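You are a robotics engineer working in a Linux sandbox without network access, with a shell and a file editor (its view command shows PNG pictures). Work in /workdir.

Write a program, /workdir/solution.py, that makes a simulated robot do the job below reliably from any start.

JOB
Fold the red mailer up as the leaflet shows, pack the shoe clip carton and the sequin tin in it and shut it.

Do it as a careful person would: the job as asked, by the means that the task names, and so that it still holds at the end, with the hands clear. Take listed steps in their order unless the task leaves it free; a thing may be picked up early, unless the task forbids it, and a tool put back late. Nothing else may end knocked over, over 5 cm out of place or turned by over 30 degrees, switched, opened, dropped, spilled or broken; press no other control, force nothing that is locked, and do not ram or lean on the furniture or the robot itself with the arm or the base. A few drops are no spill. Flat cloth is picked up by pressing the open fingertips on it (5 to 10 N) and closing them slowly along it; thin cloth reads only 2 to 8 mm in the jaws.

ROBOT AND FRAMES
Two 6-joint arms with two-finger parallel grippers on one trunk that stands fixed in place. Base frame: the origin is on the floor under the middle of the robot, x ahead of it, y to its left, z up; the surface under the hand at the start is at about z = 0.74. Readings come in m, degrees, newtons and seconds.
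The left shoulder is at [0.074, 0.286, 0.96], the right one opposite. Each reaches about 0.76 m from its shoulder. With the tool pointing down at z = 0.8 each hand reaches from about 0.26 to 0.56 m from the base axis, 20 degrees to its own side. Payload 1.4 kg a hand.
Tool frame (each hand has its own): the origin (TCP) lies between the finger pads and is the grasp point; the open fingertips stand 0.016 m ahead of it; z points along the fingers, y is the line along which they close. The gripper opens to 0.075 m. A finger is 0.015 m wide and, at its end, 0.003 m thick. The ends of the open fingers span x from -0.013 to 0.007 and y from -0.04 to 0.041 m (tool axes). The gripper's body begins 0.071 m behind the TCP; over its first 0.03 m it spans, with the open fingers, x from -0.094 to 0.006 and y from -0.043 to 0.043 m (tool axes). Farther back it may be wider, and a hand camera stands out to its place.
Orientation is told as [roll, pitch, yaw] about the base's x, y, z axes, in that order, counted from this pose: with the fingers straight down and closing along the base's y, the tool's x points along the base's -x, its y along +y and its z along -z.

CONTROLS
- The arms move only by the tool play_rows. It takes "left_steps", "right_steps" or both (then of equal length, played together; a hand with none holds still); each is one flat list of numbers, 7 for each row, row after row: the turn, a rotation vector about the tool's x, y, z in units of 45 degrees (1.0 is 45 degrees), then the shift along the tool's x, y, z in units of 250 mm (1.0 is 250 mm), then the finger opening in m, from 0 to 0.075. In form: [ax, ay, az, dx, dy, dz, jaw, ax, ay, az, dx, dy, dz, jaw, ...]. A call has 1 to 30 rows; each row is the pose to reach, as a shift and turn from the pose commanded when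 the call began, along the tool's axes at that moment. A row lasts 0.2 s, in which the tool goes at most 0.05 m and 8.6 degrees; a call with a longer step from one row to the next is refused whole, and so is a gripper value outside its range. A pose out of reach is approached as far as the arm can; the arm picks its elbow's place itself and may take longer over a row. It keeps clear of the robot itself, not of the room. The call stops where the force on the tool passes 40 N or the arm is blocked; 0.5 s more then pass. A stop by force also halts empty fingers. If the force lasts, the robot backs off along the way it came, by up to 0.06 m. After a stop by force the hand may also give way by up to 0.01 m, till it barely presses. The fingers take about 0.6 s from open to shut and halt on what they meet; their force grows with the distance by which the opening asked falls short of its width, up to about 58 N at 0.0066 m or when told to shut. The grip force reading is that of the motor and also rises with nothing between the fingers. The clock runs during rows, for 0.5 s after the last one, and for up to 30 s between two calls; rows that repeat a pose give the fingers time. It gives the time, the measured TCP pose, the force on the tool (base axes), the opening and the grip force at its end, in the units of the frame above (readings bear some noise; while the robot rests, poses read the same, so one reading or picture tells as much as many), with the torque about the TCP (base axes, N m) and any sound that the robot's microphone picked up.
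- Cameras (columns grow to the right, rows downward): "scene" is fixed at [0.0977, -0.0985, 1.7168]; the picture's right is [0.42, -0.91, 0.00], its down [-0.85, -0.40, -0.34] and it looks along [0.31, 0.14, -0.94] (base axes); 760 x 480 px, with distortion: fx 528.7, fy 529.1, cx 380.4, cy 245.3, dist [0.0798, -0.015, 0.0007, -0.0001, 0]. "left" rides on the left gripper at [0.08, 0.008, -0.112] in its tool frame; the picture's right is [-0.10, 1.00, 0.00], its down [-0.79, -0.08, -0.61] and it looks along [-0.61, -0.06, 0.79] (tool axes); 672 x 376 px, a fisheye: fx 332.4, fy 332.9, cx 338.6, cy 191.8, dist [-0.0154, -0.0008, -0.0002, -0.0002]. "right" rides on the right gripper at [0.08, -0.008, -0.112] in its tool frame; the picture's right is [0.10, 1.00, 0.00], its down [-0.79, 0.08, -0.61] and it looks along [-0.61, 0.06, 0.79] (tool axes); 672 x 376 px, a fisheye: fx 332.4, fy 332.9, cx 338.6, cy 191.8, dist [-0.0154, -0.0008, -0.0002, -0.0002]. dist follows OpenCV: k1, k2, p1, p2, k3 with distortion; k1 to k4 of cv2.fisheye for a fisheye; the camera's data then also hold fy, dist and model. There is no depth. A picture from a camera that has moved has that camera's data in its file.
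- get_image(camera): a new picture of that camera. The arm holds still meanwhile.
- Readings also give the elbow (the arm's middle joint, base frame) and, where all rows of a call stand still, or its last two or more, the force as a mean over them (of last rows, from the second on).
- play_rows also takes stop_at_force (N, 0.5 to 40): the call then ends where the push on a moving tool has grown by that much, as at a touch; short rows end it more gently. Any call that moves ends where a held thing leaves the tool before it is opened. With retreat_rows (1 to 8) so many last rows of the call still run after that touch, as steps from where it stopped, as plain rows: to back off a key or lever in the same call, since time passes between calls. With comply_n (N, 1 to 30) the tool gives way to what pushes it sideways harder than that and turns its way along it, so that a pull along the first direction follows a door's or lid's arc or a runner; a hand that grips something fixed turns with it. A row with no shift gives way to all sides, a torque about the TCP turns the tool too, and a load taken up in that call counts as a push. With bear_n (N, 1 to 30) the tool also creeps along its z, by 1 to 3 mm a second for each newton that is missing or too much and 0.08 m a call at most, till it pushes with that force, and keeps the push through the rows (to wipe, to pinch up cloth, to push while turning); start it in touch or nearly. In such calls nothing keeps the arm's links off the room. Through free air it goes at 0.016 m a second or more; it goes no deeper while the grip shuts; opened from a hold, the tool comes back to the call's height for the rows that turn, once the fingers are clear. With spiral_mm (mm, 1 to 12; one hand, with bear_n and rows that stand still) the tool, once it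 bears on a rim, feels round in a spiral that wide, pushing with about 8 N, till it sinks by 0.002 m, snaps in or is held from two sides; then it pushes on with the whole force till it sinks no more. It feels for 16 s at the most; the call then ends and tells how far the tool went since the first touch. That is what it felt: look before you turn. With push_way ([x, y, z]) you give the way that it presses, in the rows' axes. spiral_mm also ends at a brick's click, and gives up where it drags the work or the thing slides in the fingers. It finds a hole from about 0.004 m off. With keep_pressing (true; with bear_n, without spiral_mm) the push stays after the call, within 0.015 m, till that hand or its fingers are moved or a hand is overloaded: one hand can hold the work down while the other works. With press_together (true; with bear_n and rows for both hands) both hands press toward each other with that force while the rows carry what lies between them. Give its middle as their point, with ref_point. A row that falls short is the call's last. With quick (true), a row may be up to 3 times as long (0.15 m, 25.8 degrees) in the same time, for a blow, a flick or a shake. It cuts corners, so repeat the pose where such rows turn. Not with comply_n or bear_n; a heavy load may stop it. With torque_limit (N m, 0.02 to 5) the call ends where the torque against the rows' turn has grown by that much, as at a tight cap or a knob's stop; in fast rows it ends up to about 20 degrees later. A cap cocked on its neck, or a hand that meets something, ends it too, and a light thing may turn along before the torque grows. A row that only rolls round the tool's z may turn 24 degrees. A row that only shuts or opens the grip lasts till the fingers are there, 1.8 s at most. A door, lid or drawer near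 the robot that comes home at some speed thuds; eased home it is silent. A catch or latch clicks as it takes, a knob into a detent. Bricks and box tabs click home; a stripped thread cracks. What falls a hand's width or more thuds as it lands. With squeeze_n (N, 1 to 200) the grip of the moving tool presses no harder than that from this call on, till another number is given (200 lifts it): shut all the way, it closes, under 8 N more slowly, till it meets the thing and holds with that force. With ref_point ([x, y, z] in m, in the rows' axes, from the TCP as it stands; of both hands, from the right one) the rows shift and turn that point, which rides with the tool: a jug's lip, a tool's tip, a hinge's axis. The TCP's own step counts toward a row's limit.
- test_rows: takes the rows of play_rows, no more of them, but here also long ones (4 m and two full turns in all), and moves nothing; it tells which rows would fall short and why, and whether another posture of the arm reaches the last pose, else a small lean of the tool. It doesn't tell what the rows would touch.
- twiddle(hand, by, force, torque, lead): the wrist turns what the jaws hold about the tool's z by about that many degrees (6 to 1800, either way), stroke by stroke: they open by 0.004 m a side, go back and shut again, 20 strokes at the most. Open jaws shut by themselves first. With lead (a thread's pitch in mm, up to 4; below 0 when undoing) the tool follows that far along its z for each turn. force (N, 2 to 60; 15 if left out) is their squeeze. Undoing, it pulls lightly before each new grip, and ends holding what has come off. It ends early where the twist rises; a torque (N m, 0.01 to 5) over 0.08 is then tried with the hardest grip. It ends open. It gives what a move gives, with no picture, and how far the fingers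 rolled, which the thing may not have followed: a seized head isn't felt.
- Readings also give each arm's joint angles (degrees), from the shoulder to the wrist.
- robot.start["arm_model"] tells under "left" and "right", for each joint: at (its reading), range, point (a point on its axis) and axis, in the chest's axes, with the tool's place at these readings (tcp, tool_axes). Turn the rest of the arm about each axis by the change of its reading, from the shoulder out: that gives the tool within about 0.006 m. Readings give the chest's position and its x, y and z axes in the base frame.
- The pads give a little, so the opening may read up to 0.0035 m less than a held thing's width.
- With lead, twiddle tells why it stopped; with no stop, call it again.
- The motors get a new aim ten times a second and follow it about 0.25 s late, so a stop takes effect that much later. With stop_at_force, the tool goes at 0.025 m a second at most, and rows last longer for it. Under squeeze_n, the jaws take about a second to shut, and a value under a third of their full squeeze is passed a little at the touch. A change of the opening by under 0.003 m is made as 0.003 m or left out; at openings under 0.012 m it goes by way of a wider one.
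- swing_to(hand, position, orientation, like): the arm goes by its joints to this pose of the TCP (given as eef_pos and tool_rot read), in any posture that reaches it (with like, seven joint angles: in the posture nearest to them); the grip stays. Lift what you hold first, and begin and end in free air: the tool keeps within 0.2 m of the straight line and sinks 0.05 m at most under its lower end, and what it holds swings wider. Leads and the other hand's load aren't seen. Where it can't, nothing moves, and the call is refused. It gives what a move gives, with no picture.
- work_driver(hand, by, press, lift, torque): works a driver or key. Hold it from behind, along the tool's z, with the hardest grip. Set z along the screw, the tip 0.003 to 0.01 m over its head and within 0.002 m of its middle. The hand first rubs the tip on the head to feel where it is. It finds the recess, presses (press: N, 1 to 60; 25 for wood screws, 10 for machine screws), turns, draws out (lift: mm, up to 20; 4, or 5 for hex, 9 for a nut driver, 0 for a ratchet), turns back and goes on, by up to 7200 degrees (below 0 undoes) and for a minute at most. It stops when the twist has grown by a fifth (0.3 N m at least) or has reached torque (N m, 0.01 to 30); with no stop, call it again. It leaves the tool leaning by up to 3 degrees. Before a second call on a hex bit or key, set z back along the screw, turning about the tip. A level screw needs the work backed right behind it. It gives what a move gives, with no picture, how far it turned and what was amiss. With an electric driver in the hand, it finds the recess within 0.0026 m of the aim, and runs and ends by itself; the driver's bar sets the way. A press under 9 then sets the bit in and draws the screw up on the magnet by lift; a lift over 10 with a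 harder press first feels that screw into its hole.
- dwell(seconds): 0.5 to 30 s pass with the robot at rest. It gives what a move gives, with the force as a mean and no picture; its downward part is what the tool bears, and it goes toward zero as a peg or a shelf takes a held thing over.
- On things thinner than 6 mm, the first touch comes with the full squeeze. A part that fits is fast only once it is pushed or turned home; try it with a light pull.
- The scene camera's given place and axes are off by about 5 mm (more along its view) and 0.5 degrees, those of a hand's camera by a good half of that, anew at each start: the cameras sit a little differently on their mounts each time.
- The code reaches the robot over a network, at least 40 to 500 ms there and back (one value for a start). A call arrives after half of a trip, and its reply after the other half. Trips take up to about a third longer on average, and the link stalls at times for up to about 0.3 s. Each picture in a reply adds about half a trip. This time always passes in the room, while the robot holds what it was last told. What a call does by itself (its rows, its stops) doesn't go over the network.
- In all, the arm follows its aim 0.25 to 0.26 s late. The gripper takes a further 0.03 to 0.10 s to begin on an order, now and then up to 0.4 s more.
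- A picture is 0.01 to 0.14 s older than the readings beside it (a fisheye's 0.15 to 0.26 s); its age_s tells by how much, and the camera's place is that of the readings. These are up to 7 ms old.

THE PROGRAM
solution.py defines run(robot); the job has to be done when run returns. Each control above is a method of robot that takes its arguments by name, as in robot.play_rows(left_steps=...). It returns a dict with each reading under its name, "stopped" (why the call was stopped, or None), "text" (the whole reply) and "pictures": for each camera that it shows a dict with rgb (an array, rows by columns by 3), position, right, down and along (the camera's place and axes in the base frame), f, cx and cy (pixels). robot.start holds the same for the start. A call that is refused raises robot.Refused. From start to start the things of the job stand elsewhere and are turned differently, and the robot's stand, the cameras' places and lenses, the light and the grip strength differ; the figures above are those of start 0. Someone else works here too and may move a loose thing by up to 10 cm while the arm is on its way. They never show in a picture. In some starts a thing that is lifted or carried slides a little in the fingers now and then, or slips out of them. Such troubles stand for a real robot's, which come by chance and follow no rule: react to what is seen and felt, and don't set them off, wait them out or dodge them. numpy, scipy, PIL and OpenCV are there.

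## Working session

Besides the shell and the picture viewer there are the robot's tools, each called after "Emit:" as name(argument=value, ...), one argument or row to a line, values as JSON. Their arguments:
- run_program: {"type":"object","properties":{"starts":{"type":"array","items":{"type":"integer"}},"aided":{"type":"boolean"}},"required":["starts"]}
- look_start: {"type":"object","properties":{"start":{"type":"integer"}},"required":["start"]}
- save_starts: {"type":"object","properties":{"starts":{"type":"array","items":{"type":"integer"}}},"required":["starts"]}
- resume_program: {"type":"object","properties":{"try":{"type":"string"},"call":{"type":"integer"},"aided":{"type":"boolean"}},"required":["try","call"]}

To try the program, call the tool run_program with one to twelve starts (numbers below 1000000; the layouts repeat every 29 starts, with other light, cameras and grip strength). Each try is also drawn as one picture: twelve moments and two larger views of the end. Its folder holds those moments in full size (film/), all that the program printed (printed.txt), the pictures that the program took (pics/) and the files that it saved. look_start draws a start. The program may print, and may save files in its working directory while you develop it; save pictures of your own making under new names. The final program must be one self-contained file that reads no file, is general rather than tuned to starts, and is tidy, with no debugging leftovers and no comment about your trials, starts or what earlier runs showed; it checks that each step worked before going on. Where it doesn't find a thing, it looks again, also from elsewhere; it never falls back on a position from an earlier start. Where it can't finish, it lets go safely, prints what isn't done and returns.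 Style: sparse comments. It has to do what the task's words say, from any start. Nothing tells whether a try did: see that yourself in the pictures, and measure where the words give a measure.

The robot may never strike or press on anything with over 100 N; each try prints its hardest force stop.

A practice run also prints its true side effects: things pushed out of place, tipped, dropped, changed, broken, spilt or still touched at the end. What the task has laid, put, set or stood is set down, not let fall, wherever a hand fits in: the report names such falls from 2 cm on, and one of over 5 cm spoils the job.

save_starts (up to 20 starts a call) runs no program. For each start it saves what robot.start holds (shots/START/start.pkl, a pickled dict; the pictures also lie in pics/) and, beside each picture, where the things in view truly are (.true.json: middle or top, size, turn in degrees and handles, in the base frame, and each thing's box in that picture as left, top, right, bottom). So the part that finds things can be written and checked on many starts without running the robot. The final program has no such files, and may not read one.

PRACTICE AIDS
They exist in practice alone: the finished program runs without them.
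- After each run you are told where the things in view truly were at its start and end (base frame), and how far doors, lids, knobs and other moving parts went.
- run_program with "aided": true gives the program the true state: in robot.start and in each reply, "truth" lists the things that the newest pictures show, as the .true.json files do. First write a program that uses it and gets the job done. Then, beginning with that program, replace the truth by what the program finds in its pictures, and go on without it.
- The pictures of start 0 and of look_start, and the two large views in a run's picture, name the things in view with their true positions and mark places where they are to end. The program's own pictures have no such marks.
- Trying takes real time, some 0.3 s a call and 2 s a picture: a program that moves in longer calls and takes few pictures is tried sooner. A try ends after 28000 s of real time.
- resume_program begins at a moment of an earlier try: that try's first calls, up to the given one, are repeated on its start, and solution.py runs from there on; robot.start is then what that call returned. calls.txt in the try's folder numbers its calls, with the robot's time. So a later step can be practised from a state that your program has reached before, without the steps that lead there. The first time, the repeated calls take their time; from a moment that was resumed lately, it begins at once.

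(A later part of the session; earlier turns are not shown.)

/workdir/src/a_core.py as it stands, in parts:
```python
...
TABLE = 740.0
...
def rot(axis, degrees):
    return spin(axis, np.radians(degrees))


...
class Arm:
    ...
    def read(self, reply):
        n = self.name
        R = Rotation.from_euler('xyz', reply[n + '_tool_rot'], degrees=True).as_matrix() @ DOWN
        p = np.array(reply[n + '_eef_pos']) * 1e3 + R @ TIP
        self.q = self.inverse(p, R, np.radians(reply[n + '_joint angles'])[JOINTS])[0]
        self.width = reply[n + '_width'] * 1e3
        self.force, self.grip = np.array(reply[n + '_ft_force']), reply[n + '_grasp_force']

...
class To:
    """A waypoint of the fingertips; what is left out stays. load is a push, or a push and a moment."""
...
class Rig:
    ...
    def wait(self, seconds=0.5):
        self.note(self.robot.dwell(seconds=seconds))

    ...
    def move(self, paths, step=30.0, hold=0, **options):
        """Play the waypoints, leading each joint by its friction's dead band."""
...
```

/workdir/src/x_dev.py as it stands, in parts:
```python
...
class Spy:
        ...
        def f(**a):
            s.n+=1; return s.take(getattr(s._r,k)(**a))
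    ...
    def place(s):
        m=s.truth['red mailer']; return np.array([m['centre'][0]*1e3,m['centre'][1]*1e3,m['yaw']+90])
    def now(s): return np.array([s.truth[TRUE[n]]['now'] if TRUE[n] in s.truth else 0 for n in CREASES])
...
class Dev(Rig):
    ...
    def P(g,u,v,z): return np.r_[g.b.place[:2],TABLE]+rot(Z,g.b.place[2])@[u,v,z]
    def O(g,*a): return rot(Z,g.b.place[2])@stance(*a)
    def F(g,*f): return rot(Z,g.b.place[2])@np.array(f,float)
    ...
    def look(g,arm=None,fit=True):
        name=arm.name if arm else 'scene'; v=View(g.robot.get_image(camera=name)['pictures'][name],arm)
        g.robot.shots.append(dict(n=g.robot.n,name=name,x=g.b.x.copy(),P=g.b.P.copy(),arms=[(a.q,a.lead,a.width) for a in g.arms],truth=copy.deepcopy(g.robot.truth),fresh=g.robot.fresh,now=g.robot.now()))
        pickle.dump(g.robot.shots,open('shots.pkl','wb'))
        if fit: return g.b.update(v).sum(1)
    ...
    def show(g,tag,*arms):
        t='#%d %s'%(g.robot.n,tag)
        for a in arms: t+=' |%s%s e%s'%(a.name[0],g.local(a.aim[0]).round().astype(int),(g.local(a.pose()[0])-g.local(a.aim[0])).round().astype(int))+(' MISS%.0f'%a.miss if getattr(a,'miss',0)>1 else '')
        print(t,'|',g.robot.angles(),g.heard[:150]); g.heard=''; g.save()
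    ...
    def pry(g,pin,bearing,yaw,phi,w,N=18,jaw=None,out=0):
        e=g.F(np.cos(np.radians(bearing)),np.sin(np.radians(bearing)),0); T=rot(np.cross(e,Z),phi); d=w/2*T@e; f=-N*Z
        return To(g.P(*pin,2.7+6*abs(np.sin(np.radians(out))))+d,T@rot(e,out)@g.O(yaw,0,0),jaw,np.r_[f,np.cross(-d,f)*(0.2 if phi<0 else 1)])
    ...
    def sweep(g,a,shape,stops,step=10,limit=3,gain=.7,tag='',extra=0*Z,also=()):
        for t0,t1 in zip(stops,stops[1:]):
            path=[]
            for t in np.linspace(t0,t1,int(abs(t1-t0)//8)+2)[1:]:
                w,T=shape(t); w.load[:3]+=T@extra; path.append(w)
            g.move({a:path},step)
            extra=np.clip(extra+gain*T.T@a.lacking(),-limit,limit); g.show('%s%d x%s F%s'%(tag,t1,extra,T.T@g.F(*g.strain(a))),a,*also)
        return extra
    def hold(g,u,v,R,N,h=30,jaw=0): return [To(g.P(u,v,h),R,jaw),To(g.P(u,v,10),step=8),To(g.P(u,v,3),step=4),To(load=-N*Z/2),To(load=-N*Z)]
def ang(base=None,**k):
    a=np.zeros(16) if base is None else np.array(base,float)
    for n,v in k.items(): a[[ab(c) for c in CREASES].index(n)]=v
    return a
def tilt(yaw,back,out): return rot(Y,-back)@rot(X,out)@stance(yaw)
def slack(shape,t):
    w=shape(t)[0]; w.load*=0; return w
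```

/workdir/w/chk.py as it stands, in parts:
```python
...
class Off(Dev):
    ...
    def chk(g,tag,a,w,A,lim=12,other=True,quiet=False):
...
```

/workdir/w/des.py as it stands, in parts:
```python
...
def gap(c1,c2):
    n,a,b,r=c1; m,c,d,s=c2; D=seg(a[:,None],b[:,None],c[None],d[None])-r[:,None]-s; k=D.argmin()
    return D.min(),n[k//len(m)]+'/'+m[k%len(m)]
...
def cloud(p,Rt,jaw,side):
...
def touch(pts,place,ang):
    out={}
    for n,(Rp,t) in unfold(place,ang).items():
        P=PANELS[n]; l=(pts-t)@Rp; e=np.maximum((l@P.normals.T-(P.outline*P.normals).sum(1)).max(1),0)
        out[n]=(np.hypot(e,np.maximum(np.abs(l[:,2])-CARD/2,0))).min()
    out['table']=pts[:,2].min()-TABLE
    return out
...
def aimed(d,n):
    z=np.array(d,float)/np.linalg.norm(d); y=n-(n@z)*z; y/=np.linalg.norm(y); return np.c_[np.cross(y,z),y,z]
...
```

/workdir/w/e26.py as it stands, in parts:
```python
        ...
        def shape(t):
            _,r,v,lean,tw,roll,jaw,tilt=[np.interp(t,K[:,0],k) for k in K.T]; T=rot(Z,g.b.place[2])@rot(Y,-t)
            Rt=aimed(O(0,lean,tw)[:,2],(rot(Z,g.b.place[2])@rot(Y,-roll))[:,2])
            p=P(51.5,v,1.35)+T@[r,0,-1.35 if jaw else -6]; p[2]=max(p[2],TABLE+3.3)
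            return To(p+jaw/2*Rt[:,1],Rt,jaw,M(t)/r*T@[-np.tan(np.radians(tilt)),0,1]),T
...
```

```bash
cd /workdir; cat > w/e28.py <<'EOF'
def run(robot):
    g=Dev(robot); L,R=g.arms; P,O=g.P,g.O; B=rot(Z,g.b.place[2])
    Rt=B@tilt(75,18,42)
    def front(t):
        T=B@rot(Y,t); r=np.interp(t,[60,90],[58.5,47]); over=np.interp(t,[60,90],[13,0]); v=np.interp(t,[70,120],[-68,-55])
        M=np.interp(t,[20,30,70],[380,380,270]); k=np.interp(t,[20,60,100,150],[30,0,0,-20])
        return To(P(-51.5,v,1.35)+T@[-r,0,-1.35]+over*Rt[:,2]-25*Rt[:,1],Rt,50,M/r*T@[np.tan(np.radians(k)),0,1]),T
    w=slack(front,22)
    roll=lambda phi,w,**k:g.pry((-36.5,74),180,-90,phi,w,N=20,out=22,**k); w2=roll(-2,75)
    g.move({R:[To(P(-90,-150,110),Rt,50),To(w.p+g.F(-14,0,60)),To(w.p+g.F(-14,0,0),step=10)],L:[To(P(-70,150,110),w2.R,75),To(w2.p+40*Z),To(w2.p+8*Z,step=8),To(w2.p,step=4),w2]},hold=1); g.show('ready',R,L)
    g.move({L:[roll(-2,71,jaw=0)]},hold=5,squeeze_n=13); g.show('sq w%.1f g%.1f'%(L.width,L.grip),L)
    for f in(8,17): g.move({L:[roll(f,L.width)]},6); g.show('r w%.1f g%.1f'%(L.width,L.grip),L)
    if g.robot.now()[0]<8: return
    g.move({R:[w,front(22)[0]]},8,hold=1); g.show('under w%.1f'%L.width,R)
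    g.move({L:[To(jaw=75)]},squeeze_n=200); g.show('open',R,L)
    g.sweep(R,front,[22,35,55,75,95,112],limit=2,also=[L])
    g.move({R:[slack(front,t) for t in(100,85,70,52)]},12); g.show('rest',R)
EOF
./mk w/e28.py 034 49
```

```text
(no output)
```

Emit:
resume_program(
  try="runs/034_start9",
  call=49,
  aided=true,
)

```text
start 9: the program ran to its end; ended at 126 s after 4 calls; force stops 0; side effects: mailer left front ear is still touched; picture: runs/035_start9/film.png
truly, at the start (base frame, m): red mailer middle [0.381, 0.036, 0.741], turned -85.0 degrees; shoe clip carton middle [0.395, -0.337, 0.748], turned -159.0 degrees; red mailer inside top [0.385, 0.037, 0.743], turned -85.0 degrees; sequin tin middle [0.462, 0.338, 0.748], turned -87.0 degrees; red mailer right front ear middle [0.311, -0.078, 0.741], turned to -0.0 degrees (shut 90.0, open 0.0); red mailer right outer wall middle [0.391, -0.081, 0.741], turned to -0.0 degrees (shut 90.0, open 0.0); red mailer right wall top middle [0.394, -0.114, 0.741], turned to -0.0 degrees (shut 90.0, open 0.0); red mailer front wall middle [0.301, 0.029, 0.741], turned to 0.0 degrees (shut 90.0, open 0.0); red mailer right inner wall middle [0.397, -0.146, 0.741], turned to -0.0 degrees (shut 90.0, open 0.0); red mailer right back ear middle [0.47, -0.064, 0.741], turned to 0.0 degrees (shut 90.0, open 0.0); red mailer left front ear middle [0.293, 0.137, 0.741], turned to -0.0 degrees (shut 90.0, open 0.0); red mailer left outer wall middle [0.371, 0.154, 0.741], turned to -0.0 degrees (shut 90.0, open 0.0); red mailer left wall top middle [0.368, 0.187, 0.741], turned to -0.0 degrees (shut 90.0, open 0.0); red mailer left inner wall middle [0.365, 0.219, 0.741], turned to -0.0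 degrees (shut 90.0, open 0.0); red mailer back wall middle [0.462, 0.043, 0.741], turned to -0.0 degrees (shut 90.0, open 0.0); red mailer left back ear middle [0.451, 0.15, 0.741], turned to 0.0 degrees (shut 90.0, open 0.0)
truly, at the end (base frame, m): red mailer middle [0.384, 0.022, 0.741], turned -87.0 degrees; shoe clip carton middle [0.395, -0.337, 0.748], turned -159.0 degrees; red mailer inside top [0.388, 0.022, 0.743], turned -87.0 degrees; sequin tin middle [0.462, 0.338, 0.748], turned -87.0 degrees; red mailer left front ear middle [0.299, 0.126, 0.742], turned to 1.1 degrees (shut 90.0, open 0.0); red mailer right front ear middle [0.309, -0.089, 0.742], turned to 0.0 degrees (shut 90.0, open 0.0); red mailer left outer wall middle [0.378, 0.14, 0.742], turned to 0.2 degrees (shut 90.0, open 0.0); red mailer front wall middle [0.303, 0.018, 0.742], turned to 0.1 degrees (shut 90.0, open 0.0); red mailer left wall top middle [0.377, 0.173, 0.742], turned to -0.3 degrees (shut 90.0, open 0.0); red mailer right outer wall middle [0.389, -0.096, 0.741], turned to 0.0 degrees (shut 90.0, open 0.0); red mailer left inner wall middle [0.375, 0.205, 0.742], turned to 0.4 degrees (shut 90.0, open 0.0); red mailer right wall top middle [0.39, -0.129, 0.742], turned to 0.8 degrees (shut 90.0, open 0.0); red mailer left back ear middle [0.436, 0.132, 0.769], turned to -0.8 degrees (shut 90.0, open 0.0); red mailer right inner wall middle [0.392, -0.161, 0.742], turned to 0.6 degrees (shut 90.0, open 0.0); red mailer back wall middle [0.441, 0.024, 0.771], turned to 79.0 degrees (shut 90.0, open 0.0); red mailer right back ear middle [0.445, -0.083, 0.769], turned to -0.8 degrees (shut 90.0, open 0.0)
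truly, parts that move: red mailer right front ear turns from 90 (shut) to 0 (open) degrees: -0 at the start, -0 to -0 on the way, 0 at the end; red mailer right outer wall turns from 90 (shut) to 0 (open) degrees: -0 at the start, -0 to 0.4 on the way, 0 at the end; red mailer right wall top turns from 90 (shut) to 0 (open) degrees: -0 at the start, -0 to 0.8 on the way, 0.8 at the end; red mailer front wall turns from 90 (shut) to 0 (open) degrees: 0 at the start, 0 to 1.1 on the way, 0.1 at the end; red mailer right inner wall turns from 90 (shut) to 0 (open) degrees: -0 at the start, -0 to 0.6 on the way, 0.6 at the end; red mailer right back ear turns from 90 (shut) to 0 (open) degrees: 0 at the start, -14.8 to 0 on the way, -0.8 at the end; red mailer left front ear turns from 90 (shut) to 0 (open) degrees: -0 at the start, -0 to 1.4 on the way, 1.1 at the end; red mailer left outer wall turns from 90 (shut) to 0 (open) degrees: -0 at the start, -0.1 to 0.2 on the way, 0.2 at the end
#50 ready |r[-93 -64  16] e[-4 -3 -5] |l[-74  74   4] e[-9  4 -4] | ba=84 rw~3 box(387 22 3) 
#51 sq w70.7 g13.6 |l[-72  74   4] e[-10   4  -3] | ba=84 rw~3 box(386 22 2) 
#52 r w58.6 g0.1 |l[-72  74  10] e[-8  4 -3] | ba=84 rw~3 box(385 22 2) 
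#53 r w32.9 g0.0 |l[-65  74  14] e[-11   5  -5] | ba=79 rw~3 box(384 22 2)
```

```bash
cd /workdir; ls runs/035_start9/film; cat > w/mont.py <<'EOF'
import sys,cv2,glob,numpy as np
# mont.py run idx...  : crops of film frames
run=glob.glob('runs/%s_*'%sys.argv[1])[0]; fs=sorted(glob.glob(run+'/film/*'))
ims=[cv2.imread(fs[int(i)]) for i in sys.argv[2:]]; print([f.split('/')[-1] for f in fs],ims[0].shape)
h=min(i.shape[0] for i in ims); ims=[cv2.resize(i,(i.shape[1]*h//i.shape[0],h)) for i in ims]
if len(ims)%2 and len(ims)>1: ims.append(ims[0]*0)
im=np.vstack([np.hstack(ims[i:i+2]) for i in range(0,len(ims),2)]); cv2.imwrite('w/m0.png',im)
EOF
python w/mont.py 035 -4 -3 -2 -1
```

```text
00_90s.png
01_96s.png
02_96s.png
03_104s.png
04_104s.png
05_113s.png
06_113s.png
07_113s.png
08_113s.png
09_120s.png
10_120s.png
11_126s.png
['00_90s.png', '01_96s.png', '02_96s.png', '03_104s.png', '04_104s.png', '05_113s.png', '06_113s.png', '07_113s.png', '08_113s.png', '09_120s.png', '10_120s.png', '11_126s.png'] (400, 640, 3)
```

View /workdir/w/m0.png

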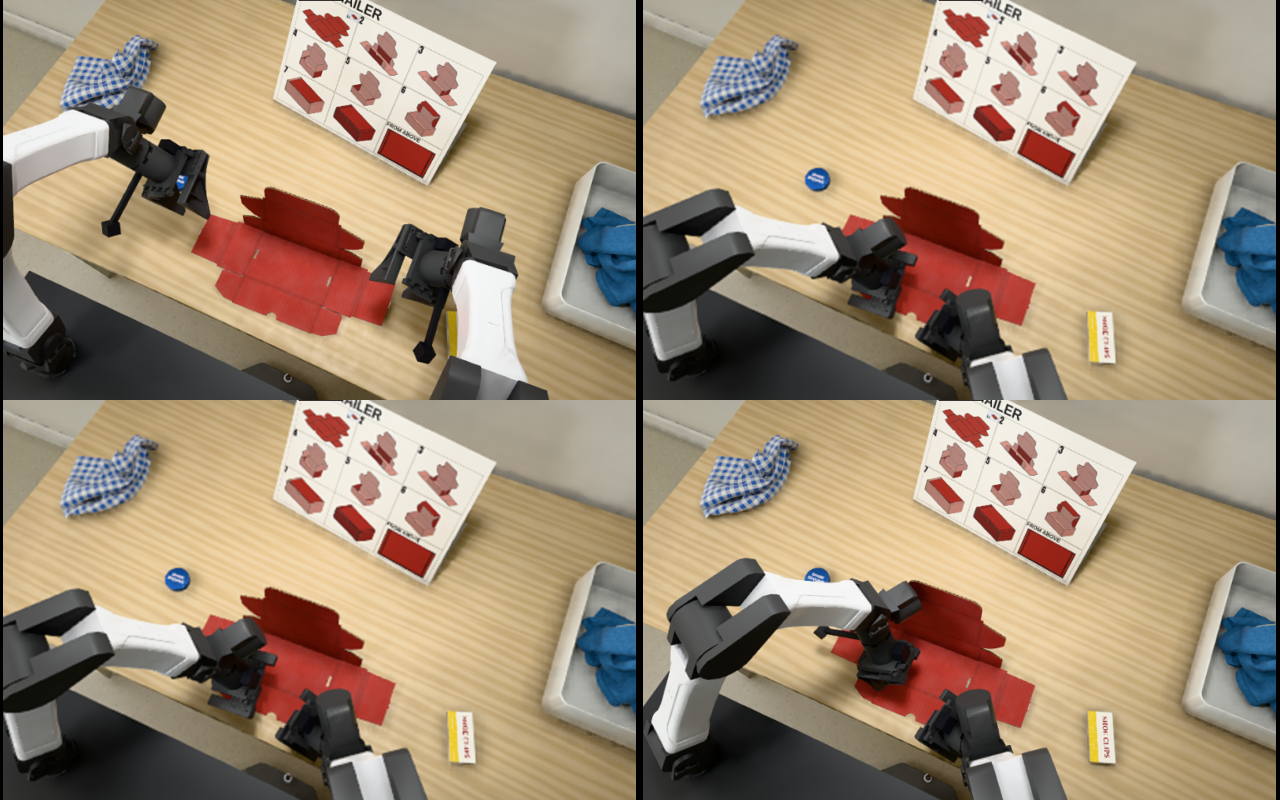

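```bash
cd /workdir; cat > src/y_steps.py <<'EOF'
def park(g,*arms):
    g.move({a:[To(g.P(0,a.side*200,130),g.O(0,35,a.side*100),75)] for a in arms or g.arms},hold=1)
def lift_off(a,by=12): return [To(load=0*Z),To(a.aim[0]-by*a.aim[1][:,2],step=10)]
def prise(g,a,pin,bearing,yaw,phi,N=20,sq=13,keep=False):
    roll=lambda phi,w,**k:g.pry(pin,bearing,yaw,phi,w,N=np.interp(phi,[15,40],[N,N*.7]),**k); w=roll(-2,75)
    g.move({a:[To(w.p+60*Z,w.R,75),To(w.p+8*Z,step=10),To(w.p,step=4),w]},hold=1)
    g.move({a:[roll(-2,71,jaw=0)]},hold=5,squeeze_n=sq); g.show('sq w%.1f g%.1f'%(a.width,a.grip),a)
    for f in np.arange(phi%10 or 10,phi+1,10):
        g.move({a:[roll(f,a.width)]},6); g.show('r%d w%.1f g%.1f'%(f,a.width,a.grip))
    if not keep: g.move({a:[To(jaw=75),To(load=0*Z),To(a.aim[0]-50*a.aim[1][:,2],step=15)]},squeeze_n=200); g.show('off')
def back_wall(g):
    L,R=g.arms; P,O=g.P,g.O; B=rot(Z,g.b.place[2])
    K=np.array([(0,100,-62,70,-122,0,0),(20,102,-60,72,-115,20,0),(45,104,-58,72,-102,45,0),(70,104,-58,70,-92,70,0),(90,104,-58,67,-90,88,0),(130,104,-55,62,-90,110,10)],float)
    def lift(t):
        _,r,v,lean,tw,roll,k=[np.interp(t,K[:,0],k) for k in K.T]; T=B@rot(Y,-t)
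        Rt=aimed(O(0,lean,tw)[:,2],(B@rot(Y,-roll))[:,2]); p=P(51.5,v,1.35)+T@[r,0,-1.35]; p[2]=max(p[2],TABLE+3.3)
        return To(p+37.5*Rt[:,1],Rt,75,np.interp(t,[0,12,30,70],[0,380,380,270])/r*T@[-np.tan(np.radians(k)),0,1]),T
    w=lift(0)[0]; out=w.p-62*np.r_[w.R[:2,2],0]
    g.move({R:[To(out+40*Z,w.R,75),To(out+Z,step=8)]},hold=1)
    prise(g,L,(36.5,95),0,-90,5,keep=True)
    g.move({R:[To(w.p+Z)]},14,hold=1); g.show('under w%.1f'%L.width,R)
    g.move({L:[To(jaw=75),To(load=0*Z),To(L.aim[0]+40*Z,step=15)]},squeeze_n=200)
    H=O(-110,45,118)
    g.move({L:[To(P(-24,56,45),H,0)]+g.hold(-24,56,H,16)},hold=1); g.show('held',L)
    g.sweep(R,lift,[0,15,35,60,90,120],limit=1.5)
    g.move({R:[slack(lift,t) for t in(108,92,76,56)]},16)
    g.move({R:[To(R.aim[0]-85*R.aim[1][:,2])]})
    def push(t):
        T=B@rot(Y,-t); k=np.interp(t,[80,120],[0,20]); r=np.interp(t,[105,128],[100,54])
        return To(P(51.5,np.interp(t,[42,70],[-60,-35]),1.35)+T@[r,0,-7],O(np.interp(t,[42,90],[-12,8]),np.interp(t,[70,160],[68,52]),np.interp(t,[42,90],[-102,-82])),0,260*np.clip((t-64)/58,0,1)/r*T@[-np.tan(np.radians(k)),0,1]),T
    w=slack(push,42); H=O(-90,38,90)
    g.move({R:[To(R.aim[0]-[0,20,0],jaw=0),To(w.p-85*w.R[:,2],w.R)],L:lift_off(L)+[To(P(0,190,50),H,75)]+g.hold(0,190,H,18,jaw=75)},hold=1)
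    g.move({R:[w]},16); g.show('in',R)
    g.sweep(R,push,[42,75,105,128,142,150,152],limit=2); g.wait(4); g.show('w')
    g.move({R:[slack(push,t) for t in(140,128,115,105,90,75)]},16)
    g.move({R:[To(R.aim[0]+g.F(0,-110,40))],L:lift_off(L,30)}); park(g); g.look(None,0); g.show('back done')
def front_wall(g,rest):
    L,R=g.arms; P,O=g.P,g.O; B=rot(Z,g.b.place[2]); Rt=B@tilt(75,18,42)
    def front(t):
        T=B@rot(Y,t); r=np.interp(t,[60,90],[58.5,47]); over=np.interp(t,[60,90],[13,0]); v=np.interp(t,[70,120],[-60,-50])
        M=np.interp(t,[rest,36,70],[0,380,270]); k=np.interp(t,[20,60,100,150],[35,0,0,-20])
        return To(P(-51.5,v,1.35)+T@[-r,0,-1.35]+over*Rt[:,2]-25*Rt[:,1],Rt,50,M/r*T@[np.tan(np.radians(k)),0,1]),T
    w=slack(front,rest); w.p[2]=max(w.p[2],TABLE+12); H=B@tilt(-90,0,-40)
    g.move({R:[To(P(-90,-150,110),Rt,50),To(w.p+g.F(-14,0,60)),To(w.p+g.F(-14,0,0),step=10)],L:[To(P(-18,100,100),H,0),To(P(-18,35,40))]}); 
    g.move({L:g.hold(-18,35,H,19)},hold=1); g.show('ready',R,L)
    g.move({R:[w]},8); g.show('under',R)
    g.sweep(R,front,[rest,25,38,55,78,102],limit=2,also=[L])
    g.move({R:[slack(front,t) for t in(90,70,55,40)]},12); g.show('rest',R)
    g.move({L:lift_off(L)+g.hold(14,35,H,19,h=16)},hold=1); g.show('held',L)
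    def again(t):
        w,T=front(t); w.load*=np.clip((t-48)/54,0,1); return w,T
    g.sweep(R,again,[40,75,102,125,142,150,152],limit=2,also=[L]); g.wait(4); g.show('w')
    g.move({R:[slack(front,t) for t in(140,120,100,75)]},12); g.show('rest',R)
    g.move({R:[To(R.aim[0]-60*Rt[:,2])],L:lift_off(L)+[To(L.aim[0]+g.F(0,50,90))]}); park(g); g.look(None,0); g.show('front done')
EOF
sed -i 's#src/x_dev.py \$1#src/x_dev.py src/y_steps.py $1#' mk
cat > w/e29.py <<'EOF'
def run(robot):
    g=Dev(robot); L,R=g.arms
    park(g,R); prise(g,L,(-36.5,40),180,-90,28)
    g.move({L:[To(g.P(0,120,90),g.O(-90,0,0))]}); g.look(None,0); g.show('prised'); rest=g.robot.now()[0]
    if rest<8: return
    back_wall(g); front_wall(g,rest)
EOF
cat > w/d7.py <<'EOF'
exec(open('w/chk.py').read())
g=Off((390,0,0)); P,O=g.P,g.O
for phi in(-2,20,28): g.chk('pry',L,g.pry((-36.5,40),180,-90,phi,72,N=18,jaw=72),ang(fr=phi*1.27),other=False)
for s in((-110,50,120),(-110,45,118)):
  for b in(0,120): g.chk('hold',L,To(P(-24,56,3),O(*s),0,-16*Z),ang(fr=16,ba=b),other=False,lim=20)
H=tilt(-90,0,-40); Rt=tilt(75,18,42)
for u,ts in((-18,(15,60,102)),(14,(60,120,150))):
  g.chk('hold',L,To(P(u,35,3),H,0,-19*Z),ang(fr=ts[-1],ba=84),other=False,lim=20)
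  for t in ts:
      e=P(-51.5,np.interp(t,[70,120],[-60,-50]),1.35)+rot(Y,t)@[-58.5 if t<90 else -47,0,-1.35]
      g.chk('push%d'%t,R,To(e+13*(t<90)*Rt[:,2]-25*Rt[:,1],Rt,50,[6,0,2]),ang(ba=84,fr=t))
EOF
python w/d7.py; ./mk w/e29.py 026 21
```

```text
pry        l J4:52 body 79 defl 5  {}
pry        l J4:24 body 119 defl 7  {}
pry        l J4:11 body 130 defl 10  {}
hold       l J3:23 body 10 defl 16  {'base': 10, 'fr': 16, 'lfe': 10, 'lo': 13, 'table': 12}
hold       l J3:23 body 10 defl 16  {'base': 10, 'fr': 16, 'lfe': 10, 'lo': 13, 'table': 12}
hold       l J3:27 body 24 defl 15  {'base': 12, 'fr': 18, 'lfe': 18, 'lo': 15, 'table': 15}
hold       l J3:27 body 24 defl 15  {'base': 12, 'fr': 18, 'lid': 19, 'lfe': 18, 'lo': 15, 'lw': 14, 'table': 15}
hold       l J3:53 body 121 defl 8  {'base': 17, 'fr': 0, 'lfe': 0, 'table': 20}
push15     r J3:25 body 9 defl 8 gap 29 rackA/rackA {'fr': 5, 'rfe': 11}
push60     r J3:32 body 34 defl 8 gap 33 slope/rackC {'fr': 6, 'rfe': 12}
push102    r J3:39 body 67 defl 8 gap 24 slope/rackA {'fr': 9}
hold       l J5:53 body 155 defl 7  {'base': 17, 'fr': 3, 'ba': 3, 'lid': 0, 'lfe': 12, 'lbe': 0, 'lw': 0, 'table': 20}
push60     r J3:32 body 34 defl 8 gap 34 slope/rackA {'fr': 6, 'rfe': 12}
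push120    r J3:43 body 81 defl 8 gap 29 slope/rackA {}
push150    r J3:46 body 98 defl 8 gap 20 slope/rackA {}
```

```bash
cd /workdir; cat > w/d7.py <<'EOF'
exec(open('w/chk.py').read())
g=Off((395,0,0)); P,O=g.P,g.O
Rt=tilt(75,18,45)
def pusher(t):
    e=P(-51.5,-62,1.35)+rot(Y,t)@[-58.5 if t<90 else -47,0,-1.35]
    r=g.chk('',R,To(e+13*(t<90)*Rt[:,2]-25*Rt[:,1],Rt,50,[6,0,2]),ang(ba=84,fr=t),quiet=True); return g.c[R],r
for us,ts in(((-15,-8,0),(15,60,98)),((8,14,20),(60,120,143))):
  C=[pusher(t)[0] for t in ts]; out=[]
  for u in us:
   for v in(35,48):
    for yaw in(-105,-90,-75):
     for back in(-6,0,8):
      for o in(20,27,34):
        H=tilt(yaw,back,-o); w=To(P(u,v,3),H,0,-19*Z); c=cloud(w.p,H,0,1); c=c[(w.p-c)@H[:,2]>15]
        cl=min(min(x for k,x in touch(c,g.b.place,ang(fr=t,ba=85)).items() if k not in('base','table')) for t in(ts[-1],ts[-1]*.85))
        if cl<3: continue
        r=g.chk('',L,w,ang(),quiet=True,other=False); gp=min(gap(g.c[L],k)[0] for k in C)
        out.append((round(min(cl,gp-8)),u,v,yaw,back,o,round(cl),round(gp),round(r['mar'])))
  for u in us: print(*sorted([o for o in out if o[1]==u],reverse=True)[:3])
EOF
python w/d7.py
```

```text
(11, -15, 48, -90, -6, 27, 11, 25, 60) (10, -15, 48, -105, -6, 27, 10, 28, 49) (9, -15, 48, -90, -6, 34, 9, 39, 56)
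(12, -8, 48, -90, -6, 27, 12, 25, 59) (10, -8, 48, -90, 0, 27, 10, 26, 64) (10, -8, 48, -105, -6, 20, 12, 18, 50)
(9, 0, 48, -105, 0, 20, 9, 17, 50) (8, 0, 48, -75, 8, 27, 8, 21, 59) (8, 0, 48, -90, 0, 27, 8, 26, 63)

(4, 14, 48, -90, -6, 34, 4, 42, 55) (4, 14, 48, -90, -6, 27, 4, 30, 55) (4, 14, 35, -90, -6, 34, 4, 31, 56)
(3, 20, 48, -105, 8, 27, 3, 27, 48) (3, 20, 35, -105, 8, 27, 3, 15, 49) (2, 20, 48, -90, 8, 20, 4, 10, 64)
```

```bash
cd /workdir; python - <<'EOF'
s=open('src/y_steps.py').read()
s=s.replace("tilt(75,18,42)","tilt(75,18,45)").replace("H=B@tilt(-90,0,-40)","H=B@tilt(-90,-3,-29)").replace("To(P(-18,100,100),H,0),To(P(-18,35,40))","To(P(-10,110,120),H,0),To(P(-10,42,50))").replace("g.hold(-18,35,H,19)","g.hold(-10,42,H,20)").replace("g.hold(14,35,H,19,h=16)","g.hold(16,42,H,20,h=16)").replace("[70,120],[-60,-50]","[70,120],[-62,-58]")
open('src/y_steps.py','w').write(s)
EOF
./mk w/e29.py 026 21
```

```text
(no output)
```

Emit:
resume_program(
  try="runs/026_start9",
  call=21,
  aided=true,
)

```text
start 9: the program ran to its end; ended at 55 s after 9 calls; force stops 0; side effects: none; picture: runs/036_start9/film.png
truly, at the start (base frame, m): red mailer middle [0.381, 0.036, 0.741], turned -85.0 degrees; shoe clip carton middle [0.395, -0.337, 0.748], turned -159.0 degrees; red mailer inside top [0.385, 0.037, 0.743], turned -85.0 degrees; sequin tin middle [0.462, 0.338, 0.748], turned -87.0 degrees; red mailer right front ear middle [0.311, -0.078, 0.741], turned to -0.0 degrees (shut 90.0, open 0.0); red mailer right outer wall middle [0.391, -0.081, 0.741], turned to -0.0 degrees (shut 90.0, open 0.0); red mailer right wall top middle [0.394, -0.114, 0.741], turned to -0.0 degrees (shut 90.0, open 0.0); red mailer front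 wall middle [0.301, 0.029, 0.741], turned to 0.0 degrees (shut 90.0, open 0.0); red mailer right inner wall middle [0.397, -0.146, 0.741], turned to -0.0 degrees (shut 90.0, open 0.0); red mailer right back ear middle [0.47, -0.064, 0.741], turned to 0.0 degrees (shut 90.0, open 0.0); red mailer left front ear middle [0.293, 0.137, 0.741], turned to -0.0 degrees (shut 90.0, open 0.0); red mailer left outer wall middle [0.371, 0.154, 0.741], turned to -0.0 degrees (shut 90.0, open 0.0); red mailer left wall top middle [0.368, 0.187, 0.741], turned to -0.0 degrees (shut 90.0, open 0.0); red mailer left inner wall middle [0.365, 0.219, 0.741], turned to -0.0 degrees (shut 90.0, open 0.0); red mailer back wall middle [0.462, 0.043, 0.741], turned to -0.0 degrees (shut 90.0, open 0.0); red mailer left back ear middle [0.451, 0.15, 0.741], turned to 0.0 degrees (shut 90.0, open 0.0)
truly, at the end (base frame, m): red mailer middle [0.385, 0.021, 0.742], turned -87.0 degrees; shoe clip carton middle [0.395, -0.337, 0.748], turned -159.0 degrees; red mailer inside top [0.389, 0.022, 0.743], turned -87.0 degrees; sequin tin middle [0.462, 0.338, 0.748], turned -87.0 degrees; red mailer left outer wall middle [0.378, 0.139, 0.742], turned to 0.0 degrees (shut 90.0, open 0.0); red mailer left wall top middle [0.377, 0.172, 0.742], turned to 0.3 degrees (shut 90.0, open 0.0); red mailer left inner wall middle [0.375, 0.204, 0.742], turned to -0.0 degrees (shut 90.0, open 0.0); red mailer left front ear middle [0.3, 0.124, 0.745], turned to 0.1 degrees (shut 90.0, open 0.0); red mailer left back ear middle [0.458, 0.133, 0.742], turned to 0.1 degrees (shut 90.0, open 0.0); red mailer right inner wall middle [0.395, -0.161, 0.742], turned to -0.0 degrees (shut 90.0, open 0.0); red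 mailer right wall top middle [0.393, -0.129, 0.742], turned to 0.1 degrees (shut 90.0, open 0.0); red mailer right outer wall middle [0.391, -0.096, 0.742], turned to 0.2 degrees (shut 90.0, open 0.0); red mailer front wall middle [0.304, 0.017, 0.745], turned to 7.8 degrees (shut 90.0, open 0.0); red mailer back wall middle [0.466, 0.026, 0.742], turned to 0.0 degrees (shut 90.0, open 0.0); red mailer right front ear middle [0.311, -0.09, 0.745], turned to 0.0 degrees (shut 90.0, open 0.0); red mailer left lid wing middle [0.54, 0.128, 0.742], turned to 0.0 degrees (shut 90.0, open 0.0)
truly, parts that move: red mailer right front ear turns from 90 (shut) to 0 (open) degrees: -0 at the start, -0 to -0 on the way, 0 at the end; red mailer right outer wall turns from 90 (shut) to 0 (open) degrees: -0 at the start, -0 to 0.2 on the way, 0.2 at the end; red mailer right wall top turns from 90 (shut) to 0 (open) degrees: -0 at the start, -0 to 0.2 on the way, 0.1 at the end; red mailer front wall turns from 90 (shut) to 0 (open) degrees: 0 at the start, 0 to 24.6 on the way, 7.8 at the end; red mailer right inner wall turns from 90 (shut) to 0 (open) degrees: -0 at the start, -0 to -0 on the way, -0 at the end; red mailer right back ear turns from 90 (shut) to 0 (open) degrees: 0 at the start, 0 to 0 on the way, 0 at the end; red mailer left front ear turns from 90 (shut) to 0 (open) degrees: -0 at the start, -0 to 0.1 on the way, 0.1 at the end; red mailer left outer wall turns from 90 (shut) to 0 (open) degrees: -0 at the start, -0 to -0 on the way, 0 at the end
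#24 sq w71.6 g10.5 |l[-72  40   1] e[-7 -1 -2] |  box(387 22 3) 
#25 r8 w71.3 g8.1 | fr=12 box(387 22 3) 
#26 r18 w70.1 g9.5 | fr=25 box(387 22 3) 
#27 r28 w55.5 g0.1 | fr=8 box(386 22 3) 
#28 off | fr=8 box(385 21 3) 
#30 prised | fr=8 box(385 21 3)
```

```bash
cd /workdir; python - <<'EOF'
s=open('src/y_steps.py').read()
a=s.index('def prise'); b=s.index('def back_wall')
s=s[:a]+'''def prise(g,a,pin,bearing,yaw,phi,N=20,sq=13,keep=False,high=60,up=50):
    roll=lambda phi,w,**k:g.pry(pin,bearing,yaw,phi,w,N=np.interp(phi,[15,40],[N,N*.7]),**k); w=roll(-2,75)
    g.move({a:[To(w.p+high*Z,w.R,75),To(w.p+8*Z,step=10),To(w.p,step=4),w]},hold=1)
    g.move({a:[roll(-2,71,jaw=0)]},hold=4,squeeze_n=sq); w0=a.width
    g.move({a:[roll(f,w0) for f in np.arange(phi%8 or 8,phi+1,8)]},9); g.show('r%d w%.1f>%.1f g%.1f'%(phi,w0,a.width,a.grip))
    if not keep: g.move({a:[To(jaw=75),To(load=0*Z),To(a.aim[0]-up*a.aim[1][:,2],step=15)]},squeeze_n=200)
'''+s[b:]
open('src/y_steps.py','w').write(s)
EOF
cat > w/e29.py <<'EOF'
def run(robot):
    g=Dev(robot); L,R=g.arms
    park(g,R); prise(g,L,(-36.5,40),180,-90,18,up=10); g.show('1'); prise(g,L,(-36.5,40),180,-90,21,high=10)
    g.move({L:[To(g.P(0,120,90),g.O(-90,0,0))]}); g.look(None,0); g.show('prised'); rest=g.robot.now()[0]
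    if rest<8: return
    back_wall(g); front_wall(g,rest)
EOF
./mk w/e29.py 026 21
```

```text
(no output)
```

Emit:
resume_program(
  try="runs/026_start9",
  call=21,
  aided=true,
)

```text
start 9: the program ran to its end; ended at 62 s after 11 calls; force stops 0; side effects: none; picture: runs/037_start9/film.png
truly, at the start (base frame, m): red mailer middle [0.381, 0.036, 0.741], turned -85.0 degrees; shoe clip carton middle [0.395, -0.337, 0.748], turned -159.0 degrees; red mailer inside top [0.385, 0.037, 0.743], turned -85.0 degrees; sequin tin middle [0.462, 0.338, 0.748], turned -87.0 degrees; red mailer right front ear middle [0.311, -0.078, 0.741], turned to -0.0 degrees (shut 90.0, open 0.0); red mailer right outer wall middle [0.391, -0.081, 0.741], turned to -0.0 degrees (shut 90.0, open 0.0); red mailer right wall top middle [0.394, -0.114, 0.741], turned to -0.0 degrees (shut 90.0, open 0.0); red mailer front wall middle [0.301, 0.029, 0.741], turned to 0.0 degrees (shut 90.0, open 0.0); red mailer right inner wall middle [0.397, -0.146, 0.741], turned to -0.0 degrees (shut 90.0, open 0.0); red mailer right back ear middle [0.47, -0.064, 0.741], turned to 0.0 degrees (shut 90.0, open 0.0); red mailer left front ear middle [0.293, 0.137, 0.741], turned to -0.0 degrees (shut 90.0, open 0.0); red mailer left outer wall middle [0.371, 0.154, 0.741], turned to -0.0 degrees (shut 90.0, open 0.0); red mailer left wall top middle [0.368, 0.187, 0.741], turned to -0.0 degrees (shut 90.0, open 0.0); red mailer left inner wall middle [0.365, 0.219, 0.741], turned to -0.0 degrees (shut 90.0, open 0.0); red mailer back wall middle [0.462, 0.043, 0.741], turned to -0.0 degrees (shut 90.0, open 0.0); red mailer left back ear middle [0.451, 0.15,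 0.741], turned to 0.0 degrees (shut 90.0, open 0.0)
truly, at the end (base frame, m): red mailer middle [0.381, 0.02, 0.742], turned -87.0 degrees; shoe clip carton middle [0.395, -0.337, 0.748], turned -159.0 degrees; red mailer inside top [0.385, 0.02, 0.743], turned -87.0 degrees; sequin tin middle [0.462, 0.338, 0.748], turned -87.0 degrees; red mailer left outer wall middle [0.375, 0.138, 0.742], turned to 0.0 degrees (shut 90.0, open 0.0); red mailer left wall top middle [0.374, 0.17, 0.742], turned to 0.3 degrees (shut 90.0, open 0.0); red mailer left inner wall middle [0.372, 0.202, 0.742], turned to -0.0 degrees (shut 90.0, open 0.0); red mailer left back ear middle [0.455, 0.131, 0.742], turned to 0.1 degrees (shut 90.0, open 0.0); red mailer left front ear middle [0.296, 0.123, 0.743], turned to 0.0 degrees (shut 90.0, open 0.0); red mailer right inner wall middle [0.39, -0.163, 0.742], turned to -0.0 degrees (shut 90.0, open 0.0); red mailer right wall top middle [0.388, -0.131, 0.742], turned to 0.1 degrees (shut 90.0, open 0.0); red mailer right outer wall middle [0.387, -0.098, 0.742], turned to 0.1 degrees (shut 90.0, open 0.0); red mailer back wall middle [0.462, 0.024, 0.742], turned to -0.0 degrees (shut 90.0, open 0.0); red mailer front wall middle [0.3, 0.016, 0.743], turned to 2.1 degrees (shut 90.0, open 0.0); red mailer left lid wing middle [0.537, 0.126, 0.742], turned to 0.0 degrees (shut 90.0, open 0.0); red mailer right front ear middle [0.307, -0.091, 0.743], turned to 0.0 degrees (shut 90.0, open 0.0)
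truly, parts that move: red mailer right front ear turns from 90 (shut) to 0 (open) degrees: -0 at the start, -0 to -0 on the way, 0 at the end; red mailer right outer wall turns from 90 (shut) to 0 (open) degrees: -0 at the start, -0 to 0.2 on the way, 0.1 at the end; red mailer right wall top turns from 90 (shut) to 0 (open) degrees: -0 at the start, -0 to 0.2 on the way, 0.1 at the end; red mailer front wall turns from 90 (shut) to 0 (open) degrees: 0 at the start, 0 to 2.1 on the way, 2.1 at the end; red mailer right inner wall turns from 90 (shut) to 0 (open) degrees: -0 at the start, -0 to -0 on the way, -0 at the end; red mailer right back ear turns from 90 (shut) to 0 (open) degrees: 0 at the start, 0 to 0 on the way, 0 at the end; red mailer left front ear turns from 90 (shut) to 0 (open) degrees: -0 at the start, -0 to -0 on the way, 0 at the end; red mailer left outer wall turns from 90 (shut) to 0 (open) degrees: -0 at the start, -0 to 0.1 on the way, 0 at the end
#25 r18 w71.6>36.9 g0.0 | fr=2 box(382 21 3) 
#26 1 | fr=2 box(380 20 3) 
#29 r21 w72.8>48.7 g0.1 | fr=2 box(382 20 3) 
#32 prised | fr=2 box(381 20 3)
```

```bash
cd /workdir; cat > w/e30.py <<'EOF'
def run(robot):
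    g=Dev(robot); L,R=g.arms; a=L; park(g,R); off=g.b.place-g.robot.place(); high=60
    for sq,N,step in((13,20,6),(17,20,6),(21,20,6),(26,20,6),(10,20,6),(17,20,14),(13,20,14),(21,24,14),(17,15,6)):
        g.b.place[:]=g.robot.place()+off
        roll=lambda phi,w,**k:g.pry((-36.5,40),180,-90,phi,w,N=N,**k); w=roll(-2,75)
        g.move({a:[To(w.p+high*Z,w.R,75),To(w.p+8*Z,step=10),To(w.p,step=4),w]},hold=1); high=10
        g.move({a:[roll(-2,71,jaw=0)]},hold=5,squeeze_n=sq); w0=a.width; g0=a.grip
        g.move({a:[roll(7,w0)]},step); s='sq%d N%d st%d: w%.1f g%.1f > w%.1f g%.1f fr%.1f'%(sq,N,step,w0,g0,a.width,a.grip,g.robot.now()[0])
        g.wait(2); print(s,'> w%.1f g%.1f fr%.1f'%(a.width,a.grip,g.robot.now()[0]),a.force,g.robot.place())
        g.move({a:[To(jaw=75),To(load=0*Z),To(w.p+10*Z,w.R,step=10)]},squeeze_n=200)
EOF
./mk w/e30.py 026 21
```

```text
(no output)
```

Emit:
resume_program(
  try="runs/026_start9",
  call=21,
  aided=true,
)

```text
start 9: the program ran to its end; ended at 140 s after 46 calls; force stops 1, the hardest at 40 N; side effects: none; picture: runs/038_start9/film.png
truly, at the start (base frame, m): red mailer middle [0.381, 0.036, 0.741], turned -85.0 degrees; shoe clip carton middle [0.395, -0.337, 0.748], turned -159.0 degrees; red mailer inside top [0.385, 0.037, 0.743], turned -85.0 degrees; sequin tin middle [0.462, 0.338, 0.748], turned -87.0 degrees; red mailer right front ear middle [0.311, -0.078, 0.741], turned to -0.0 degrees (shut 90.0, open 0.0); red mailer right outer wall middle [0.391, -0.081, 0.741], turned to -0.0 degrees (shut 90.0, open 0.0); red mailer right wall top middle [0.394, -0.114, 0.741], turned to -0.0 degrees (shut 90.0, open 0.0); red mailer front wall middle [0.301, 0.029, 0.741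], turned to 0.0 degrees (shut 90.0, open 0.0); red mailer right inner wall middle [0.397, -0.146, 0.741], turned to -0.0 degrees (shut 90.0, open 0.0); red mailer right back ear middle [0.47, -0.064, 0.741], turned to 0.0 degrees (shut 90.0, open 0.0); red mailer left front ear middle [0.293, 0.137, 0.741], turned to -0.0 degrees (shut 90.0, open 0.0); red mailer left outer wall middle [0.371, 0.154, 0.741], turned to -0.0 degrees (shut 90.0, open 0.0); red mailer left wall top middle [0.368, 0.187, 0.741], turned to -0.0 degrees (shut 90.0, open 0.0); red mailer left inner wall middle [0.365, 0.219, 0.741], turned to -0.0 degrees (shut 90.0, open 0.0); red mailer back wall middle [0.462, 0.043, 0.741], turned to -0.0 degrees (shut 90.0, open 0.0); red mailer left back ear middle [0.451, 0.15, 0.741], turned to 0.0 degrees (shut 90.0, open 0.0)
truly, at the end (base frame, m): red mailer middle [0.396, 0.024, 0.742], turned -89.0 degrees; shoe clip carton middle [0.395, -0.337, 0.748], turned -159.0 degrees; red mailer inside top [0.4, 0.025, 0.743], turned -89.0 degrees; sequin tin middle [0.462, 0.338, 0.748], turned -87.0 degrees; red mailer front wall middle [0.316, 0.023, 0.742], turned to 0.1 degrees (shut 90.0, open 0.0); red mailer left front ear middle [0.314, 0.13, 0.742], turned to 0.1 degrees (shut 90.0, open 0.0); red mailer left outer wall middle [0.394, 0.142, 0.742], turned to 0.2 degrees (shut 90.0, open 0.0); red mailer left wall top middle [0.393, 0.175, 0.742], turned to 0.2 degrees (shut 90.0, open 0.0); red mailer right inner wall middle [0.401, -0.158, 0.742], turned to -0.0 degrees (shut 90.0, open 0.0); red mailer right front ear middle [0.319, -0.085, 0.742], turned to 0.1 degrees (shut 90.0, open 0.0); red mailer right wall top middle [0.4,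 -0.126, 0.742], turned to 0.1 degrees (shut 90.0, open 0.0); red mailer left inner wall middle [0.392, 0.207, 0.742], turned to -0.0 degrees (shut 90.0, open 0.0); red mailer back wall middle [0.477, 0.026, 0.742], turned to -0.0 degrees (shut 90.0, open 0.0); red mailer right outer wall middle [0.399, -0.093, 0.742], turned to 0.0 degrees (shut 90.0, open 0.0); red mailer left back ear middle [0.473, 0.134, 0.742], turned to 0.0 degrees (shut 90.0, open 0.0); red mailer right back ear middle [0.478, -0.081, 0.742], turned to 0.0 degrees (shut 90.0, open 0.0)
truly, parts that move: red mailer right front ear turns from 90 (shut) to 0 (open) degrees: -0 at the start, -0 to 0.1 on the way, 0.1 at the end; red mailer right outer wall turns from 90 (shut) to 0 (open) degrees: -0 at the start, -0 to 0.2 on the way, 0 at the end; red mailer right wall top turns from 90 (shut) to 0 (open) degrees: -0 at the start, -0 to 0.2 on the way, 0.1 at the end; red mailer front wall turns from 90 (shut) to 0 (open) degrees: 0 at the start, 0 to 13.2 on the way, 0.1 at the end; red mailer right inner wall turns from 90 (shut) to 0 (open) degrees: -0 at the start, -0 to -0 on the way, -0 at the end; red mailer right back ear turns from 90 (shut) to 0 (open) degrees: 0 at the start, 0 to 0 on the way, 0 at the end; red mailer left front ear turns from 90 (shut) to 0 (open) degrees: -0 at the start, -0 to 0.1 on the way, 0.1 at the end; red mailer left outer wall turns from 90 (shut) to 0 (open) degrees: -0 at the start, -0 to 0.4 on the way, 0.2 at the end
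sq13 N20 st6: w71.6 g10.5 > w71.3 g8.6 fr11.0 > w71.3 g8.4 fr11.3 [-2.8 -1.8 21. ] [387.  22.   3.]
sq17 N20 st6: w72.2 g14.0 > w71.6 g13.6 fr10.8 > w71.6 g14.6 fr11.2 [-3.4  0.6 21.1] [386.  22.   3.]
sq21 N20 st6: w63.5 g17.5 > w55.8 g19.1 fr11.4 > w55.2 g20.3 fr11.6 [-2.5 -2.1 23.4] [389.  22.   3.]
sq26 N20 st6: w53.9 g21.4 > w51.2 g24.5 fr13.0 > w50.8 g24.2 fr13.2 [-5.5 -1.1 22.4] [391.  22.   2.]
sq10 N20 st6: w71.6 g8.5 > w69.8 g10.9 fr11.4 > w68.8 g8.5 fr11.3 [-2.7  0.1 21.6] [396.  24.   2.]
sq17 N20 st14: w71.9 g13.4 > w71.6 g15.0 fr10.5 > w71.3 g13.3 fr10.6 [-2.2 -0.8 21.7] [395.  24.   2.]
sq13 N20 st14: w72.5 g12.3 > w71.9 g10.8 fr10.4 > w71.9 g10.1 fr11.0 [-3.5 -0.7 22.1] [395.  24.   2.]
sq21 N24 st14: w71.9 g19.7 > w71.6 g16.8 fr10.9 > w69.8 g18.9 fr11.3 [-3.1 -1.9 26.2] [394.  24.   2.]
sq17 N15 st6: w71.9 g14.1 > w68.2 g10.0 fr11.1 > w55.8 g13.0 fr11.4 [-2.7 -0.8 15.6] [393.  24.   2.]
```

```bash
cd /workdir; python - <<'EOF'
s=open('src/y_steps.py').read()
a=s.index('def prise'); b=s.index('def back_wall')
s=s[:a]+'''def prise(g,a,pin,bearing,yaw,phi,N=20,sq=17,keep=False,high=60,up=50):
    roll=lambda phi,w,**k:g.pry(pin,bearing,yaw,phi,w,N=np.interp(phi,[20,40],[N,N*.7]),**k); w=roll(-2,75)
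    g.move({a:[To(w.p+high*Z,w.R,75),To(w.p+8*Z,step=10),To(w.p,step=4),w]},hold=1)
    g.move({a:[roll(-2,71,jaw=0)]},hold=5,squeeze_n=sq); w0=a.width
    g.move({a:[roll(5,w0)]},6); g.show('r5 w%.1f>%.1f g%.1f'%(w0,a.width,a.grip))
    if phi>5: g.move({a:[roll(f,a.width) for f in np.linspace(5,phi,int(phi//8)+1)[1:]]},5,squeeze_n=sq*1.15); g.show('r%d w%.1f g%.1f'%(phi,a.width,a.grip))
    if not keep: g.move({a:[To(jaw=75),To(load=0*Z),To(a.aim[0]-up*a.aim[1][:,2],step=15)]},squeeze_n=200)
'''+s[b:]
s=s.replace("prise(g,L,(36.5,95),0,-90,5,keep=True)","prise(g,L,(36.5,95),0,-90,5,sq=15,keep=True)")
open('src/y_steps.py','w').write(s)
EOF
cat > w/e29.py <<'EOF'
def run(robot):
    g=Dev(robot); L,R=g.arms
    park(g,R); prise(g,L,(-36.5,40),180,-90,25)
    g.move({L:[To(g.P(0,120,90),g.O(-90,0,0))]}); g.look(None,0); g.show('prised'); rest=g.robot.now()[0]
    if rest<6: return
    back_wall(g); front_wall(g,rest)
EOF
./mk w/e29.py 026 21
```

```text
(no output)
```

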